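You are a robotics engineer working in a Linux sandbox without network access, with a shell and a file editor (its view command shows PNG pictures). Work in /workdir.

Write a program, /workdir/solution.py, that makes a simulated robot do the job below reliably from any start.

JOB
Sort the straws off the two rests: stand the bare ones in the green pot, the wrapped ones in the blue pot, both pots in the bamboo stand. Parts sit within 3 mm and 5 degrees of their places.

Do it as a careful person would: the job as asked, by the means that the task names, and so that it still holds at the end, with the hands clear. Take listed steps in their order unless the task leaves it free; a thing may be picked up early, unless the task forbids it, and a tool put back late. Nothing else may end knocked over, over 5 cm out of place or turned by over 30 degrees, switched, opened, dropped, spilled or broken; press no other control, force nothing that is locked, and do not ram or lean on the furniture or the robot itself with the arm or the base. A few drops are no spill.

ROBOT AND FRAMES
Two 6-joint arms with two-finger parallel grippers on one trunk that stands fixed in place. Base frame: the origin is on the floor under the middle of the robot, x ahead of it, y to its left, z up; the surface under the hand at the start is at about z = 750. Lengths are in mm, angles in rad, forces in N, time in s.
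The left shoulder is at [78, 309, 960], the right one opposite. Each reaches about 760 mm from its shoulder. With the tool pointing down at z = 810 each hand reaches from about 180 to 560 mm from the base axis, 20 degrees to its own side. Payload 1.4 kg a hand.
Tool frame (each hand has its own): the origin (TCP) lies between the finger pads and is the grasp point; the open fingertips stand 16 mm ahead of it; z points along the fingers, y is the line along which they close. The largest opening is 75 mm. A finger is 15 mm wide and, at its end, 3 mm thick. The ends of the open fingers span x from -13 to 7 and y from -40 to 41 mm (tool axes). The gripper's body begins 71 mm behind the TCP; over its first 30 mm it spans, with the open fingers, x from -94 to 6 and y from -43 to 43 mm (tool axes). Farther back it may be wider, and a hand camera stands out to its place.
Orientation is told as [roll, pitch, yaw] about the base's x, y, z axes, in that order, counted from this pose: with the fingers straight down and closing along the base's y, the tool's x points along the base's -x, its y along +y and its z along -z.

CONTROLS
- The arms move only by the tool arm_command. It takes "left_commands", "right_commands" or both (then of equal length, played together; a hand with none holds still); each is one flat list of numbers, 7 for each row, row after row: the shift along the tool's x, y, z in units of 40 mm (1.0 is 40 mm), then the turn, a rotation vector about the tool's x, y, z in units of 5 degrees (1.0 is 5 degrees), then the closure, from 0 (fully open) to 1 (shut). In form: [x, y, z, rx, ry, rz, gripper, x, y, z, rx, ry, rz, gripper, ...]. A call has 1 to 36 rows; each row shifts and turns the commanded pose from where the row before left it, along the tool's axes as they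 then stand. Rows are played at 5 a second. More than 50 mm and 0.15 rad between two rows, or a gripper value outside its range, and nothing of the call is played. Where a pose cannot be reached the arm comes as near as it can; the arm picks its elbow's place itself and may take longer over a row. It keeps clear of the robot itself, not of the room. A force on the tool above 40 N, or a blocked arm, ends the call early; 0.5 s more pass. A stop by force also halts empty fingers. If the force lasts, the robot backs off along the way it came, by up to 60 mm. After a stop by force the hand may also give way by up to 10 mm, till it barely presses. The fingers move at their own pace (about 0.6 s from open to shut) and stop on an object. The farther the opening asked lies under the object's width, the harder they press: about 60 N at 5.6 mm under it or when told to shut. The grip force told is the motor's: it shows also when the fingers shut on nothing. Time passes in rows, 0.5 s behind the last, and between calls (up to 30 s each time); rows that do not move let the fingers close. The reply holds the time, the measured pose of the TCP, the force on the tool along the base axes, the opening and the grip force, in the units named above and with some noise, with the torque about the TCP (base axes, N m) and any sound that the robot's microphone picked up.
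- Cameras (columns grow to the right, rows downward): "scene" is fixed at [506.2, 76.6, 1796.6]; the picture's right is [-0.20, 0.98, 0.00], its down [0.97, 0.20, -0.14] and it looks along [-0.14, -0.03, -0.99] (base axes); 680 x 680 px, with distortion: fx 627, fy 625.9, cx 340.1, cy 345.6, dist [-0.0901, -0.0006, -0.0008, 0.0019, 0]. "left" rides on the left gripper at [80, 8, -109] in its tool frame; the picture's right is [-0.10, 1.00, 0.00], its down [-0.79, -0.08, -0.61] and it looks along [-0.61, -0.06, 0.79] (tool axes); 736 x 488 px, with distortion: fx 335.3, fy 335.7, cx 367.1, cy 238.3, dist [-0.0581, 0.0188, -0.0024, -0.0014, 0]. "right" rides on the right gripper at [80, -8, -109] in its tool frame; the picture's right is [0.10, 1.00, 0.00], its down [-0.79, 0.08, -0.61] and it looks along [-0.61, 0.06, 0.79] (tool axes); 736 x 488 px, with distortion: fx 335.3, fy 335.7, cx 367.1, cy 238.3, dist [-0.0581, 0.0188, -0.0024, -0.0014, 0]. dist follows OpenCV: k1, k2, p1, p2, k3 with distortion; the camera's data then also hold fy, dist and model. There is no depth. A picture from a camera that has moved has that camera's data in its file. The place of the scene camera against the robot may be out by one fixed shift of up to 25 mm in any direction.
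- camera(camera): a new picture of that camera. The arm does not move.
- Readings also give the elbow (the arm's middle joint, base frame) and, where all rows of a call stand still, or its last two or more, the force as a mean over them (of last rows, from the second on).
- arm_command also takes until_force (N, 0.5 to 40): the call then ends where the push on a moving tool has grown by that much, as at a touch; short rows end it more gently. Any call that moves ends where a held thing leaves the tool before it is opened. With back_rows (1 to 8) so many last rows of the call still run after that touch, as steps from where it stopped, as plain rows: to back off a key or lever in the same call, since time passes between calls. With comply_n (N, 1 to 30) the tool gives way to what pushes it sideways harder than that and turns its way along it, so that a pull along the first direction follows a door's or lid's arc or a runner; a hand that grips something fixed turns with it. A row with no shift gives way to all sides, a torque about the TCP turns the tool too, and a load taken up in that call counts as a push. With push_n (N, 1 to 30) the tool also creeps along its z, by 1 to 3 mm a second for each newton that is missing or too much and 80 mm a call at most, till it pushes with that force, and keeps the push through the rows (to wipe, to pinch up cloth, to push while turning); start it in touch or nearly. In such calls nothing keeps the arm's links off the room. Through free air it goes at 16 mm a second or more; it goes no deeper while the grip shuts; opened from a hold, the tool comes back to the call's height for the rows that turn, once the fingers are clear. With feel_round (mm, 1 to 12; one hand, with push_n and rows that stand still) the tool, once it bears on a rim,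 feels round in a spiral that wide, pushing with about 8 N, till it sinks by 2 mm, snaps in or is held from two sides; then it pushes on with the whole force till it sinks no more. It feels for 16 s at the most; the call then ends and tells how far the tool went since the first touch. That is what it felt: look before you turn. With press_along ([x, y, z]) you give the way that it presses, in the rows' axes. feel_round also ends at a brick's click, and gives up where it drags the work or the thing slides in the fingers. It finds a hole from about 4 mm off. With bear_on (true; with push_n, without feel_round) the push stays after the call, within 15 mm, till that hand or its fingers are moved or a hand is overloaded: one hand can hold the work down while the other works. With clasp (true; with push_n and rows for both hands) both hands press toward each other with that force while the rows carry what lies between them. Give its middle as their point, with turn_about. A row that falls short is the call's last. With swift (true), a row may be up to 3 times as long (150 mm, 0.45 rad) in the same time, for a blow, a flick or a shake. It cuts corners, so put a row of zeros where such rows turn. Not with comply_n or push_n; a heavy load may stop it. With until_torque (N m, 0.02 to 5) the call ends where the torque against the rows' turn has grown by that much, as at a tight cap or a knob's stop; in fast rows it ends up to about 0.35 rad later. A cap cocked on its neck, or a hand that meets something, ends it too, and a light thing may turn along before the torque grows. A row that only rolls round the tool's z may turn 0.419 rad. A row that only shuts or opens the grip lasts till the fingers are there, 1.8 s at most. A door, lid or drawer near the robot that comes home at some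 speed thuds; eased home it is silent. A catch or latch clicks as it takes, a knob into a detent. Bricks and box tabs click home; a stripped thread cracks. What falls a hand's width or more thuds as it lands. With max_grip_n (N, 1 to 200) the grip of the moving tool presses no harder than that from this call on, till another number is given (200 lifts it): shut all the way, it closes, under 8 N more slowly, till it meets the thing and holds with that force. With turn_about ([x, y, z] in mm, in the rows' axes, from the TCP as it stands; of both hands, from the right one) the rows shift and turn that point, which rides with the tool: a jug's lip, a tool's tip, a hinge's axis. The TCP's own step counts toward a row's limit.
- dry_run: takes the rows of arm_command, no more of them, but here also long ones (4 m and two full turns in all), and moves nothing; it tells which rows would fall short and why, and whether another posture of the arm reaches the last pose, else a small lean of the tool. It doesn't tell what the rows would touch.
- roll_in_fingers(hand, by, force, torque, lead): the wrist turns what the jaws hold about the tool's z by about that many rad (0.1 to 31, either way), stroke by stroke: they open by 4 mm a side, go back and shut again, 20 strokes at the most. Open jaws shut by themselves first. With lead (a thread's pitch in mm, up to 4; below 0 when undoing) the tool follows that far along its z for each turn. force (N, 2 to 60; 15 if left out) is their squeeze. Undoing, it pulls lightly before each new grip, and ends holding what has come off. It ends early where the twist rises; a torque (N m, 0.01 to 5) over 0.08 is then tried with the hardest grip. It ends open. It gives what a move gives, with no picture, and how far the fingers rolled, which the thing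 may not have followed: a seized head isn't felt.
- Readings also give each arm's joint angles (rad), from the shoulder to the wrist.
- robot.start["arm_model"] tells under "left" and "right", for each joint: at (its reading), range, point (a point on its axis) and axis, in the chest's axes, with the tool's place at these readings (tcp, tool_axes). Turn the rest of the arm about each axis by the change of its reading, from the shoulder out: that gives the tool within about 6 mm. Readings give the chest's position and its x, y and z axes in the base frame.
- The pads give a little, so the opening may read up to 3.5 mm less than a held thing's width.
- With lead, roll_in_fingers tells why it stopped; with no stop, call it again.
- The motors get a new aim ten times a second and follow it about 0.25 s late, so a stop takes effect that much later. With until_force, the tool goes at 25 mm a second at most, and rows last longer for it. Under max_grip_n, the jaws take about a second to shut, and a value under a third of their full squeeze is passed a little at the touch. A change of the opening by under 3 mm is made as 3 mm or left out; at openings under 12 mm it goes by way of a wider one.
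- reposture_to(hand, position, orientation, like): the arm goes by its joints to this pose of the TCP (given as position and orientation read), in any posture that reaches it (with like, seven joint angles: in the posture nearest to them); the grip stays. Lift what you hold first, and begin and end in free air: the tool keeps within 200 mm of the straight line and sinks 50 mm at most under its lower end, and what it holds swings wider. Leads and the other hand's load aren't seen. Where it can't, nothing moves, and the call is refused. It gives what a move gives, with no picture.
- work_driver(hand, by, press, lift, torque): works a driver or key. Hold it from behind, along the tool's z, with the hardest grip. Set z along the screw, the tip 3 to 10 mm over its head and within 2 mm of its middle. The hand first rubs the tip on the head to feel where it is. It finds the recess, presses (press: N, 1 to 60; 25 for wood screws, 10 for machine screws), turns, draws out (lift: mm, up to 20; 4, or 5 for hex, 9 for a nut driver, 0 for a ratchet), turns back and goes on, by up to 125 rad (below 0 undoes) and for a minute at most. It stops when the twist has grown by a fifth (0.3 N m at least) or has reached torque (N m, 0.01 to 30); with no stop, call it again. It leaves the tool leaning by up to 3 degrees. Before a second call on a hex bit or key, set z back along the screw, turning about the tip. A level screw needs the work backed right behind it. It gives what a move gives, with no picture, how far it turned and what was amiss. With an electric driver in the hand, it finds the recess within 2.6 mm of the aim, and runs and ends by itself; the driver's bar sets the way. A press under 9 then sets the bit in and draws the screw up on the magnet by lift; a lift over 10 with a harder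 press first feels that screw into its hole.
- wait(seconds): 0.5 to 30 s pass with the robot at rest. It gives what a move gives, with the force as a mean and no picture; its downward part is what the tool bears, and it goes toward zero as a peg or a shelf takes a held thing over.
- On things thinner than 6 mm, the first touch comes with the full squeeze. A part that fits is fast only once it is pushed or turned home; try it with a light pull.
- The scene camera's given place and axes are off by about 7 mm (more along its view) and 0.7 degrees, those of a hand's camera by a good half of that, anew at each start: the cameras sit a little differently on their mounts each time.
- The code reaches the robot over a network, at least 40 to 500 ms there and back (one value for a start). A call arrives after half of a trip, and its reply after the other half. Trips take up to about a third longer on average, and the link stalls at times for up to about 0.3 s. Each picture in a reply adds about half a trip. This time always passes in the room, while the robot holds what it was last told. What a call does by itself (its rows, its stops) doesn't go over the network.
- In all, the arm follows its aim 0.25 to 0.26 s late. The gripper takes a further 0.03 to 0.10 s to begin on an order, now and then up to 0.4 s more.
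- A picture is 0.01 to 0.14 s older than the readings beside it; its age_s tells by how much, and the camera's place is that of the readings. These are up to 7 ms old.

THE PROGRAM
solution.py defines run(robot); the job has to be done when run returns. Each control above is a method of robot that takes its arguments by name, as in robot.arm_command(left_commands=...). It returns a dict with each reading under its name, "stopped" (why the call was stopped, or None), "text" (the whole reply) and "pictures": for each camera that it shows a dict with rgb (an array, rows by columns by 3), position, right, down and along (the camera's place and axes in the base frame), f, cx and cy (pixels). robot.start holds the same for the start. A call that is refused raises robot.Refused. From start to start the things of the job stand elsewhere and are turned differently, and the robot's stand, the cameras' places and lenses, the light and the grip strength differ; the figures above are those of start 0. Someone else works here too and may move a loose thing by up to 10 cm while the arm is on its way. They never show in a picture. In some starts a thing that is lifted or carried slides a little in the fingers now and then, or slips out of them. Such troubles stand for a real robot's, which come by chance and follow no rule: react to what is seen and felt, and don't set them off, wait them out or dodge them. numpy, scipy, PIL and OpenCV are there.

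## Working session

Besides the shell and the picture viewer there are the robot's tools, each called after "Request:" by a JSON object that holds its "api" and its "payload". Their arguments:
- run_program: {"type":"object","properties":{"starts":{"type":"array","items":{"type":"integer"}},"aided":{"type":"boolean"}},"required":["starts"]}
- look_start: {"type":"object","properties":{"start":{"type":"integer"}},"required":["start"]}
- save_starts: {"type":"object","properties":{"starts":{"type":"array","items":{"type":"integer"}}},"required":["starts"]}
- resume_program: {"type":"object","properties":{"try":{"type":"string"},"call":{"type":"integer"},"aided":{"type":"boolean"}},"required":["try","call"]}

Start 0 reads:
clock: 0.0
left_position: [280.8, 431.6, 971.9]
left_orientation: [0.008, 0.002, 0.005]
left_force: [0.4, 0.2, -0.4]
left_moment: [-0.02, -0.02, -0.02]
left_grip_width: 75.0
left_finger_force: 0.1
left_joint angles: [-0.457, 0.087, 0.0, 1.766, 1.286, 1.58, -0.452]
left_elbow: [99.0, 319.1, 1223.1]
right_position: [318.5, -233.2, 974.3]
right_orientation: [0.005, -0.002, 0.002]
right_force: [-0.7, -0.2, 0.5]
right_moment: [-0.02, -0.02, -0.01]
right_grip_width: 75.0
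right_finger_force: 0.0
right_joint angles: [0.216, 0.141, 0.0, 1.695, 1.302, 1.567, 0.213]
right_elbow: [115.9, -288.0, 1221.2]
chest position: [-0.0, -0.1, 960.2]
chest axes: [[1.0, -0.0004, 0.0], [0.0004, 1.0, 0.0], [0.0, 0.0, 1.0]]
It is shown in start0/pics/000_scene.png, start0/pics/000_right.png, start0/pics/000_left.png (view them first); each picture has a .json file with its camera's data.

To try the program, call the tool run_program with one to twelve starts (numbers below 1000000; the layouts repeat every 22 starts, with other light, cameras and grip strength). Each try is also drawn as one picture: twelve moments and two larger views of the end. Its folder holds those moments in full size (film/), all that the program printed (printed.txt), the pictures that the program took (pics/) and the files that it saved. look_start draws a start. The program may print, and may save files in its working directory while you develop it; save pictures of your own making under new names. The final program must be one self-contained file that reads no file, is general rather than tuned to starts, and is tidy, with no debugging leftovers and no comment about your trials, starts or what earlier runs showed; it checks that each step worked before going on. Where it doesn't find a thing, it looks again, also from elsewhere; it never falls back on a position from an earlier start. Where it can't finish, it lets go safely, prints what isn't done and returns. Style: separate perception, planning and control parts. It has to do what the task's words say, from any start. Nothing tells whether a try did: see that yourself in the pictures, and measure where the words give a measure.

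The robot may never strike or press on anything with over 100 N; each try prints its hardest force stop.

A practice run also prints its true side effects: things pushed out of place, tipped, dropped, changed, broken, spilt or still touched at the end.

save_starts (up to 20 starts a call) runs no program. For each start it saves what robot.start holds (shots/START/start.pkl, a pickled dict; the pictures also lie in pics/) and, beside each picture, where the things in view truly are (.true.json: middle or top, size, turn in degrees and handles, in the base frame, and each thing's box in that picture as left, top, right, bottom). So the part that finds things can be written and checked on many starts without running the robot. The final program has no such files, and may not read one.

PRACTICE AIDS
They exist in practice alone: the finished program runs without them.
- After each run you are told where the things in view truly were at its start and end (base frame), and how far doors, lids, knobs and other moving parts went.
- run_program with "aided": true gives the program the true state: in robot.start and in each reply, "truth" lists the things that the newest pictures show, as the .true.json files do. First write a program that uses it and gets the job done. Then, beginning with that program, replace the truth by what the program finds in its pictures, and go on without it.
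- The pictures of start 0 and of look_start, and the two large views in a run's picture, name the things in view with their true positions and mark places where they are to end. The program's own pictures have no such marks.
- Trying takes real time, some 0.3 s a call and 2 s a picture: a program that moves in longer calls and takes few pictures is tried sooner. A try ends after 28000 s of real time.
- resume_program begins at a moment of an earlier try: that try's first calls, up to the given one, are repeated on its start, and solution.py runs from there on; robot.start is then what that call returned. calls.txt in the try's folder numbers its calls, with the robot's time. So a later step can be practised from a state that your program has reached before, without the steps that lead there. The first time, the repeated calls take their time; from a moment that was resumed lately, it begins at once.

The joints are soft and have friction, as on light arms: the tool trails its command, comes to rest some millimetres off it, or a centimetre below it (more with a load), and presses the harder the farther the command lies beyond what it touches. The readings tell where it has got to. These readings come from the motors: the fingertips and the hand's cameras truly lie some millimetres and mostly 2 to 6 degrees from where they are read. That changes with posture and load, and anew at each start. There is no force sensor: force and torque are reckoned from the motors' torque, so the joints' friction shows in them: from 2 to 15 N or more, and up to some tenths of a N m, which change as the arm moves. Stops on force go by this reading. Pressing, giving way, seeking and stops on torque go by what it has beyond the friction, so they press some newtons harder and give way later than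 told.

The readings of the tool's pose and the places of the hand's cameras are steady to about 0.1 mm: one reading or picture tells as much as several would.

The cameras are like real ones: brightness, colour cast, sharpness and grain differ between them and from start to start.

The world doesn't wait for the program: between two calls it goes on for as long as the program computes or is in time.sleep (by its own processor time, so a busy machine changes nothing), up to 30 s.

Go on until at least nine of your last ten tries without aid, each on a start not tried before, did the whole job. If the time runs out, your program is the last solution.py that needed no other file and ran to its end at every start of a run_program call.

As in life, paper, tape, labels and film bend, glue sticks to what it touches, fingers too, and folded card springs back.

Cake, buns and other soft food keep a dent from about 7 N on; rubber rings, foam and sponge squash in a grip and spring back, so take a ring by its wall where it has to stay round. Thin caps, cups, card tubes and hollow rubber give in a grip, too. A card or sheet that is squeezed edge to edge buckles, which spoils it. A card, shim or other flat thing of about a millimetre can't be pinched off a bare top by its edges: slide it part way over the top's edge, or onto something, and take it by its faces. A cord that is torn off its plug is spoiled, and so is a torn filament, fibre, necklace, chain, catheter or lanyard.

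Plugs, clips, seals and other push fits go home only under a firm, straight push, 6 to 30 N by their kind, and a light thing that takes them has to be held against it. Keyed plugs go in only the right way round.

```bash
cd /workdir; ls -laR . | head -50; cat start0/pics/*.json; nproc; free -g; python3 -c "import cv2, scipy, numpy; print(cv2.__version__, scipy.__version__, numpy.__version__)"
```

```text
.:
total 16
drwxr-xr-x  4 agent agent 4096 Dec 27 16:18 .
drwxr-xr-x 22 root  root  4096 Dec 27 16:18 ..
drwxr-xr-x  2 agent agent 4096 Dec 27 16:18 pics
drwxr-xr-x  3 agent agent 4096 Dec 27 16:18 start0

./pics:
total 8
drwxr-xr-x 2 agent agent 4096 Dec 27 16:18 .
drwxr-xr-x 4 agent agent 4096 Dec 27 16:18 ..

./start0:
total 12
drwxr-xr-x 3 agent agent 4096 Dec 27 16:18 .
drwxr-xr-x 4 agent agent 4096 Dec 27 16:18 ..
drwxr-xr-x 2 agent agent 4096 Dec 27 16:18 pics

./start0/pics:
total 1756
drwxr-xr-x 2 agent agent   4096 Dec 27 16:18 .
drwxr-xr-x 3 agent agent   4096 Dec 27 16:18 ..
-rw-r--r-- 1 agent agent    275 Jan  1  1970 000_left.json
-rw-r--r-- 1 agent agent 548792 Jan  1  1970 000_left.png
-rw-r--r-- 1 agent agent    275 Jan  1  1970 000_right.json
-rw-r--r-- 1 agent agent 568733 Jan  1  1970 000_right.png
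-rw-r--r-- 1 agent agent    272 Jan  1  1970 000_scene.json
-rw-r--r-- 1 agent agent 657390 Jan  1  1970 000_scene.png
{"position": [200.9, 438.0, 1081.4], "right": [0.0927, 0.9957, 0.0083], "down": [0.7883, -0.0783, 0.6102], "along": [0.6082, -0.05, -0.7922], "f": 335.3, "cx": 367.1, "cy": 238.3, "fy": 335.7, "dist": [-0.0581, 0.0188, -0.0024, -0.0014, 0], "model": "radial", "age_s": 0.019}{"position": [239.8, -241.5, 1083.6], "right": [-0.0993, 0.995, 0.0039], "down": [0.7861, 0.076, 0.6134], "along": [0.6101, 0.0639, -0.7898], "f": 335.3, "cx": 367.1, "cy": 238.3, "fy": 335.7, "dist": [-0.0581, 0.0188, -0.0024, -0.0014, 0], "model": "radial", "age_s": 0.021}{"position": [506.2, 76.6, 1796.6], "right": [-0.1981, 0.9802, 0.0], "down": [0.9703, 0.1961, -0.1414], "along": [-0.1386, -0.028, -0.99], "f": 627.0, "cx": 340.1, "cy": 345.6, "fy": 625.9, "dist": [-0.0901, -0.0006, -0.0008, 0.0019, 0], "model": "radial", "age_s": 0.056}2
               total        used        free      shared  buff/cache   available
Mem:               3           0           3           0           0           3
Swap:              0           0           0
4.12.0 1.16.1 2.3.5
```

View /workdir/start0/pics/000_scene.png

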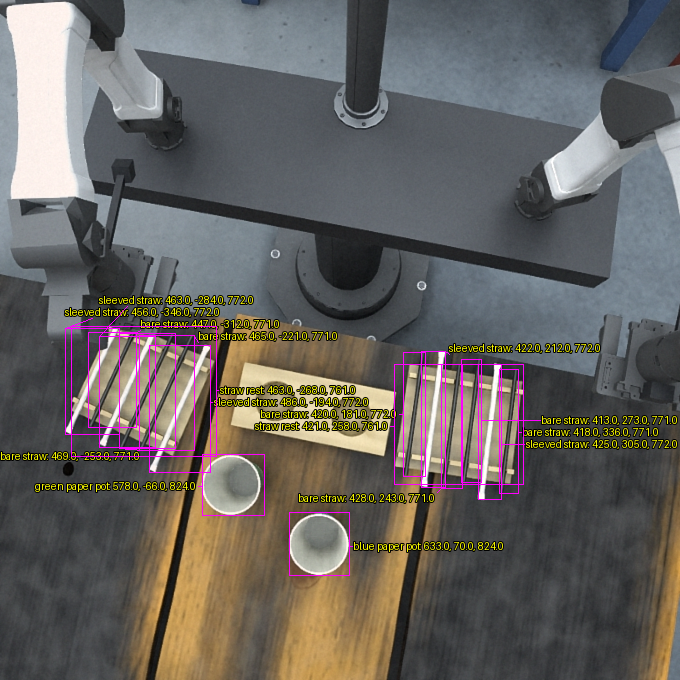

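View /workdir/start0/pics/000_right.png

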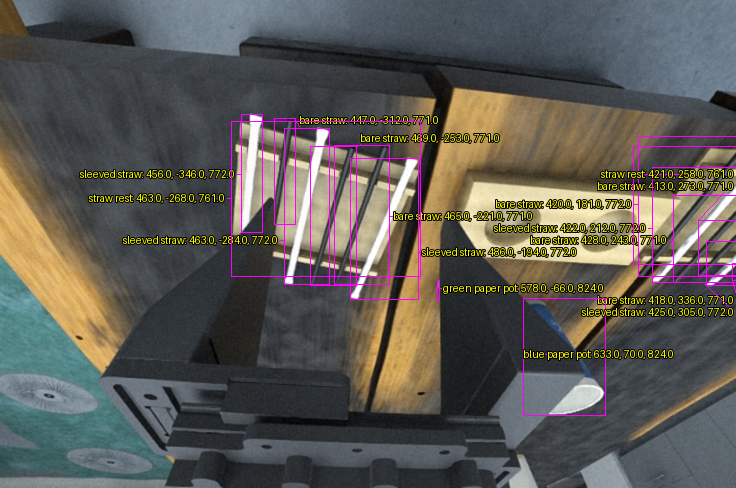

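View /workdir/start0/pics/000_left.png

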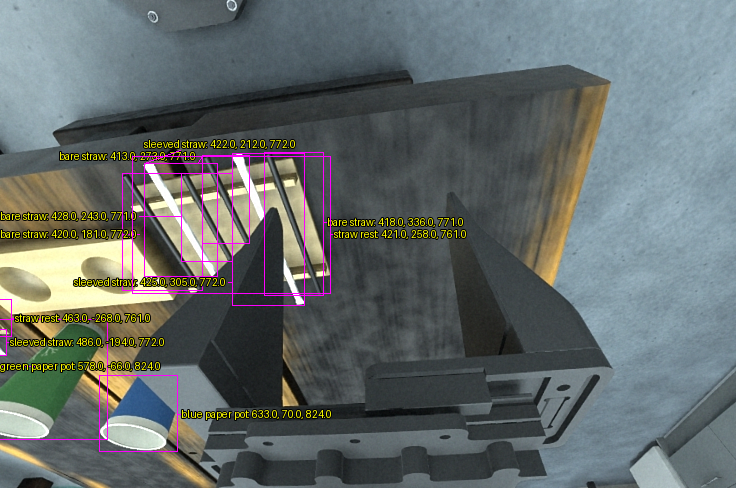

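Request:
{"api": "save_starts", "payload": {"starts": [0,1,2,3,4,5,6,7,8,9,10,11,12,13,14,15,16,17,18,19]}}

```text
shots/0: start.pkl, pics/000_scene.true.json, pics/000_right.true.json, pics/000_left.true.json
shots/1: start.pkl, pics/000_scene.true.json, pics/000_right.true.json, pics/000_left.true.json
shots/2: start.pkl, pics/000_scene.true.json, pics/000_right.true.json, pics/000_left.true.json
shots/3: start.pkl, pics/000_scene.true.json, pics/000_right.true.json, pics/000_left.true.json
shots/4: start.pkl, pics/000_scene.true.json, pics/000_right.true.json, pics/000_left.true.json
shots/5: start.pkl, pics/000_scene.true.json, pics/000_right.true.json, pics/000_left.true.json
shots/6: start.pkl, pics/000_scene.true.json, pics/000_right.true.json, pics/000_left.true.json
shots/7: start.pkl, pics/000_scene.true.json, pics/000_right.true.json, pics/000_left.true.json
shots/8: start.pkl, pics/000_scene.true.json, pics/000_right.true.json, pics/000_left.true.json
shots/9: start.pkl, pics/000_scene.true.json, pics/000_right.true.json, pics/000_left.true.json
shots/10: start.pkl, pics/000_scene.true.json, pics/000_right.true.json, pics/000_left.true.json
shots/11: start.pkl, pics/000_scene.true.json, pics/000_right.true.json, pics/000_left.true.json
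shots/12: start.pkl, pics/000_scene.true.json, pics/000_right.true.json, pics/000_left.true.json
shots/13: start.pkl, pics/000_scene.true.json, pics/000_right.true.json, pics/000_left.true.json
shots/14: start.pkl, pics/000_scene.true.json, pics/000_right.true.json, pics/000_left.true.json
shots/15: start.pkl, pics/000_scene.true.json, pics/000_right.true.json, pics/000_left.true.json
shots/16: start.pkl, pics/000_scene.true.json, pics/000_right.true.json, pics/000_left.true.json
shots/17: start.pkl, pics/000_scene.true.json, pics/000_right.true.json, pics/000_left.true.json
shots/18: start.pkl, pics/000_scene.true.json, pics/000_right.true.json, pics/000_left.true.json
shots/19: start.pkl, pics/000_scene.true.json, pics/000_right.true.json, pics/000_left.true.json
```

```bash
cd /workdir; ls -R shots/0; cat shots/0/pics/000_scene.true.json; echo; python3 -c "
import pickle
d=pickle.load(open('shots/0/start.pkl','rb'))
for k,v in d.items():
    if k=='pictures':
        for c,p in v.items(): print(c,{a:(b if a!='rgb' else b.shape) for a,b in p.items()})
    else: print(k,repr(v))
"
```

```text
shots/0:
pics
start.pkl

shots/0/pics:
000_left.json
000_left.png
000_left.true.json
000_right.json
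000_right.png
000_right.true.json
000_scene.json
000_scene.png
000_scene.true.json
{"time_s": 0.0, "things": [{"name": "green paper pot", "centre": [578.0, -66.0, 824.0], "size": [82.0, 82.0, 148.0], "yaw": 13.0, "tilt": 0, "foot_top_z": [750.0, 898.0], "box": [202, 454, 264, 515]}, {"name": "bare straw", "centre": [428.0, 243.0, 771.0], "size": [7.0, 7.0, 200.0], "yaw": -88.0, "tilt": 90, "foot_top_z": [768.0, 775.0], "box": [441, 364, 462, 488]}, {"name": "bare straw", "centre": [418.0, 336.0, 771.0], "size": [7.0, 7.0, 200.0], "yaw": -88.0, "tilt": 90, "foot_top_z": [768.0, 775.0], "box": [499, 369, 518, 493]}, {"name": "bare straw", "centre": [465.0, -221.0, 771.0], "size": [7.0, 7.0, 200.0], "yaw": -101.0, "tilt": 90, "foot_top_z": [768.0, 775.0], "box": [139, 335, 194, 450]}, {"name": "bare straw", "centre": [447.0, -312.0, 771.0], "size": [7.0, 7.0, 200.0], "yaw": -101.0, "tilt": 90, "foot_top_z": [768.0, 775.0], "box": [88, 332, 136, 427]}, {"name": "bare straw", "centre": [420.0, 181.0, 772.0], "size": [7.0, 7.0, 200.0], "yaw": -88.0, "tilt": 90, "foot_top_z": [768.0, 775.0], "box": [403, 352, 425, 476]}, {"name": "bare straw", "centre": [469.0, -253.0, 771.0], "size": [7.0, 7.0, 200.0], "yaw": -101.0, "tilt": 90, "foot_top_z": [768.0, 775.0], "box": [119, 333, 175, 448]}, {"name": "bare straw", "centre": [413.0, 273.0, 771.0], "size": [7.0, 7.0, 200.0], "yaw": -88.0, "tilt": 90, "foot_top_z": [768.0, 775.0], "box": [461, 359, 481, 482]}, {"name": "blue paper pot", "centre": [633.0, 70.0, 824.0], "size": [82.0, 82.0, 148.0], "yaw": -74.0, "tilt": 0, "foot_top_z": [750.0, 898.0], "box": [289, 512, 349, 575]}, {"name": "sleeved straw", "centre": [425.0, 305.0, 772.0], "size": [8.0, 8.0, 220.0], "yaw": -88.0, "tilt": 90, "foot_top_z": [768.0, 776.0], "box": [478, 364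, 501, 499]}, {"name": "sleeved straw", "centre": [456.0, -346.0, 772.0], "size": [8.0, 8.0, 220.0], "yaw": -101.0, "tilt": 90, "foot_top_z": [768.0, 776.0], "box": [65, 328, 119, 434]}, {"name": "sleeved straw", "centre": [422.0, 212.0, 772.0], "size": [8.0, 8.0, 220.0], "yaw": -88.0, "tilt": 90, "foot_top_z": [768.0, 776.0], "box": [421, 351, 445, 487]}, {"name": "sleeved straw", "centre": [486.0, -194.0, 772.0], "size": [8.0, 8.0, 220.0], "yaw": -101.0, "tilt": 90, "foot_top_z": [768.0, 776.0], "box": [149, 345, 210, 472]}, {"name": "sleeved straw", "centre": [463.0, -284.0, 772.0], "size": [8.0, 8.0, 220.0], "yaw": -101.0, "tilt": 90, "foot_top_z": [768.0, 776.0], "box": [99, 336, 155, 447]}, {"name": "straw rest", "centre": [463.0, -268.0, 761.0], "size": [190.0, 170.0, 22.0], "yaw": -101.0, "tilt": 0, "foot_top_z": [750.0, 772.0], "box": [71, 326, 216, 456]}, {"name": "straw rest", "centre": [421.0, 258.0, 761.0], "size": [190.0, 170.0, 22.0], "yaw": -88.0, "tilt": 0, "foot_top_z": [750.0, 772.0], "box": [394, 364, 523, 484]}]}
stopped None
text 'clock: 0.0\nleft_position: [280.8, 431.6, 971.9]\nleft_orientation: [0.008, 0.002, 0.005]\nleft_force: [0.4, 0.2, -0.4]\nleft_moment: [-0.02, -0.02, -0.02]\nleft_grip_width: 75.0\nleft_finger_force: 0.1\nleft_joint angles: [-0.457, 0.087, 0.0, 1.766, 1.286, 1.58, -0.452]\nleft_elbow: [99.0, 319.1, 1223.1]\nright_position: [318.5, -233.2, 974.3]\nright_orientation: [0.005, -0.002, 0.002]\nright_force: [-0.7, -0.2, 0.5]\nright_moment: [-0.02, -0.02, -0.01]\nright_grip_width: 75.0\nright_finger_force: 0.0\nright_joint angles: [0.216, 0.141, 0.0, 1.695, 1.302, 1.567, 0.213]\nright_elbow: [115.9, -288.0, 1221.2]\nchest position: [-0.0, -0.1, 960.2]\nchest axes: [[1.0, -0.0004, 0.0], [0.0004, 1.0, 0.0], [0.0, 0.0, 1.0]]'
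clock 0.0
left_position [280.8, 431.6, 971.9]
left_orientation [0.008, 0.002, 0.005]
left_force [0.4, 0.2, -0.4]
left_moment [-0.02, -0.02, -0.02]
left_grip_width 75.0
left_finger_force 0.1
left_joint angles [-0.457, 0.087, 0.0, 1.766, 1.286, 1.58, -0.452]
left_elbow [99.0, 319.1, 1223.1]
right_position [318.5, -233.2, 974.3]
right_orientation [0.005, -0.002, 0.002]
right_force [-0.7, -0.2, 0.5]
right_moment [-0.02, -0.02, -0.01]
right_grip_width 75.0
right_finger_force 0.0
right_joint angles [0.216, 0.141, 0.0, 1.695, 1.302, 1.567, 0.213]
right_elbow [115.9, -288.0, 1221.2]
chest position [-0.0, -0.1, 960.2]
chest axes [[1.0, -0.0004, 0.0], [0.0004, 1.0, 0.0], [0.0, 0.0, 1.0]]
scene {'position': array([ 506.2,   76.6, 1796.6]), 'right': array([-0.1981,  0.9802,  0.    ]), 'down': array([ 0.9703,  0.1961, -0.1414]), 'along': array([-0.1386, -0.028 , -0.99  ]), 'f': 627.0, 'cx': 340.1, 'cy': 345.6, 'fy': 625.9, 'dist': array([-0.0901, -0.0006, -0.0008,  0.0019,  0.    ]), 'model': 'radial', 'age_s': 0.056, 'rgb': (680, 680, 3)}
right {'position': array([ 239.8, -241.5, 1083.6]), 'right': array([-0.0993,  0.995 ,  0.0039]), 'down': array([0.7861, 0.076 , 0.6134]), 'along': array([ 0.6101,  0.0639, -0.7898]), 'f': 335.3, 'cx': 367.1, 'cy': 238.3, 'fy': 335.7, 'dist': array([-0.0581,  0.0188, -0.0024, -0.0014,  0.    ]), 'model': 'radial', 'age_s': 0.021, 'rgb': (488, 736, 3)}
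left {'position': array([ 200.9,  438. , 1081.4]), 'right': array([0.0927, 0.9957, 0.0083]), 'down': array([ 0.7883, -0.0783,  0.6102]), 'along': array([ 0.6082, -0.05  , -0.7922]), 'f': 335.3, 'cx': 367.1, 'cy': 238.3, 'fy': 335.7, 'dist': array([-0.0581,  0.0188, -0.0024, -0.0014,  0.    ]), 'model': 'radial', 'age_s': 0.019, 'rgb': (488, 736, 3)}
arm_model {'left': {'at': [-0.45675, 0.08709, 0.0, 1.76662, 1.28543, 1.57987, -0.45117], 'range': [[-2.58309, 3.01942], [-1.53589, 2.05949], [0.0, 0.0], [0.03491, 3.05433], [-1.53589, 1.53589], [0.03491, 3.10669], [-2.05949, 2.05949]], 'point': [[60.0, 300.0, -40.9], [78.0, 308.8, 0.0], [78.0, 308.8, 0.0], [98.6, 318.9, 263.0], [324.7, 430.1, 252.2], [360.3, 447.6, 178.3], [324.8, 430.5, 142.9]], 'axis': [[0.0, 0.0, -1.0], [-0.4411, 0.8975, 0.0], [0.0, 0.0, 0.0], [-0.4411, 0.8975, 0.0], [-0.4411, 0.8975, 0.0], [0.8975, 0.4411, 0.0024], [0.0019, -0.0092, 1.0]], 'slides': [False, False, False, False, False, False, False], 'tcp': [280.6, 431.5, 12.0], 'tool_axes': [[-1.0, -0.0057, 0.0018], [-0.0057, 0.9999, 0.0092], [-0.0019, 0.0092, -1.0]]}, 'right': {'at': [0.21572, 0.14207, 0.0, 1.69489, 1.30254, 1.56643, 0.21328], 'range': [[-2.58309, 3.01942], [-1.53589, 2.05949], [0.0, 0.0], [0.03491, 3.05433], [-1.53589, 1.53589], [0.03491, 3.10669], [-2.05949, 2.05949]], 'point': [[60.0, -300.0, -40.9], [79.5, -295.7, 0.0], [79.5, -295.7, 0.0], [116.1, -287.7, 261.3], [362.4, -233.7, 254.8], [401.1, -225.2, 180.8], [362.5, -233.5, 145.5]], 'axis': [[0.0, 0.0, 1.0], [-0.2141, 0.9768, 0.0], [0.0, 0.0, 0.0], [-0.2141, 0.9768, 0.0], [-0.2141, 0.9768, 0.0], [-0.9768, -0.2141, -0.002], [0.001, 0.0046, -1.0]], 'slides': [False, False, False, False, False, False, False], 'tcp': [318.7, -233.0, 14.4], 'tool_axes': [[-1.0, -0.0025, -0.001], [-0.0025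, 1.0, 0.0046], [0.001, 0.0046, -1.0]]}}
```

Request:
{"api": "save_starts", "payload": {"starts": [20,21,22,23,24,25,26,27,28,29,30,31,32,33,34,35,36,37,38,39]}}

```text
shots/20: start.pkl, pics/000_scene.true.json, pics/000_right.true.json, pics/000_left.true.json
shots/21: start.pkl, pics/000_scene.true.json, pics/000_right.true.json, pics/000_left.true.json
shots/22: start.pkl, pics/000_scene.true.json, pics/000_right.true.json, pics/000_left.true.json
shots/23: start.pkl, pics/000_scene.true.json, pics/000_right.true.json, pics/000_left.true.json
shots/24: start.pkl, pics/000_scene.true.json, pics/000_right.true.json, pics/000_left.true.json
shots/25: start.pkl, pics/000_scene.true.json, pics/000_right.true.json, pics/000_left.true.json
shots/26: start.pkl, pics/000_scene.true.json, pics/000_right.true.json, pics/000_left.true.json
shots/27: start.pkl, pics/000_scene.true.json, pics/000_right.true.json, pics/000_left.true.json
shots/28: start.pkl, pics/000_scene.true.json, pics/000_right.true.json, pics/000_left.true.json
shots/29: start.pkl, pics/000_scene.true.json, pics/000_right.true.json, pics/000_left.true.json
shots/30: start.pkl, pics/000_scene.true.json, pics/000_right.true.json, pics/000_left.true.json
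shots/31: start.pkl, pics/000_scene.true.json, pics/000_right.true.json, pics/000_left.true.json
shots/32: start.pkl, pics/000_scene.true.json, pics/000_right.true.json, pics/000_left.true.json
shots/33: start.pkl, pics/000_scene.true.json, pics/000_right.true.json, pics/000_left.true.json
shots/34: start.pkl, pics/000_scene.true.json, pics/000_right.true.json, pics/000_left.true.json
shots/35: start.pkl, pics/000_scene.true.json, pics/000_right.true.json, pics/000_left.true.json
shots/36: start.pkl, pics/000_scene.true.json, pics/000_right.true.json, pics/000_left.true.json
shots/37: start.pkl, pics/000_scene.true.json, pics/000_right.true.json, pics/000_left.true.json
shots/38: start.pkl, pics/000_scene.true.json, pics/000_right.true.json, pics/000_left.true.json
shots/39: start.pkl, pics/000_scene.true.json, pics/000_right.true.json, pics/000_left.true.json
```

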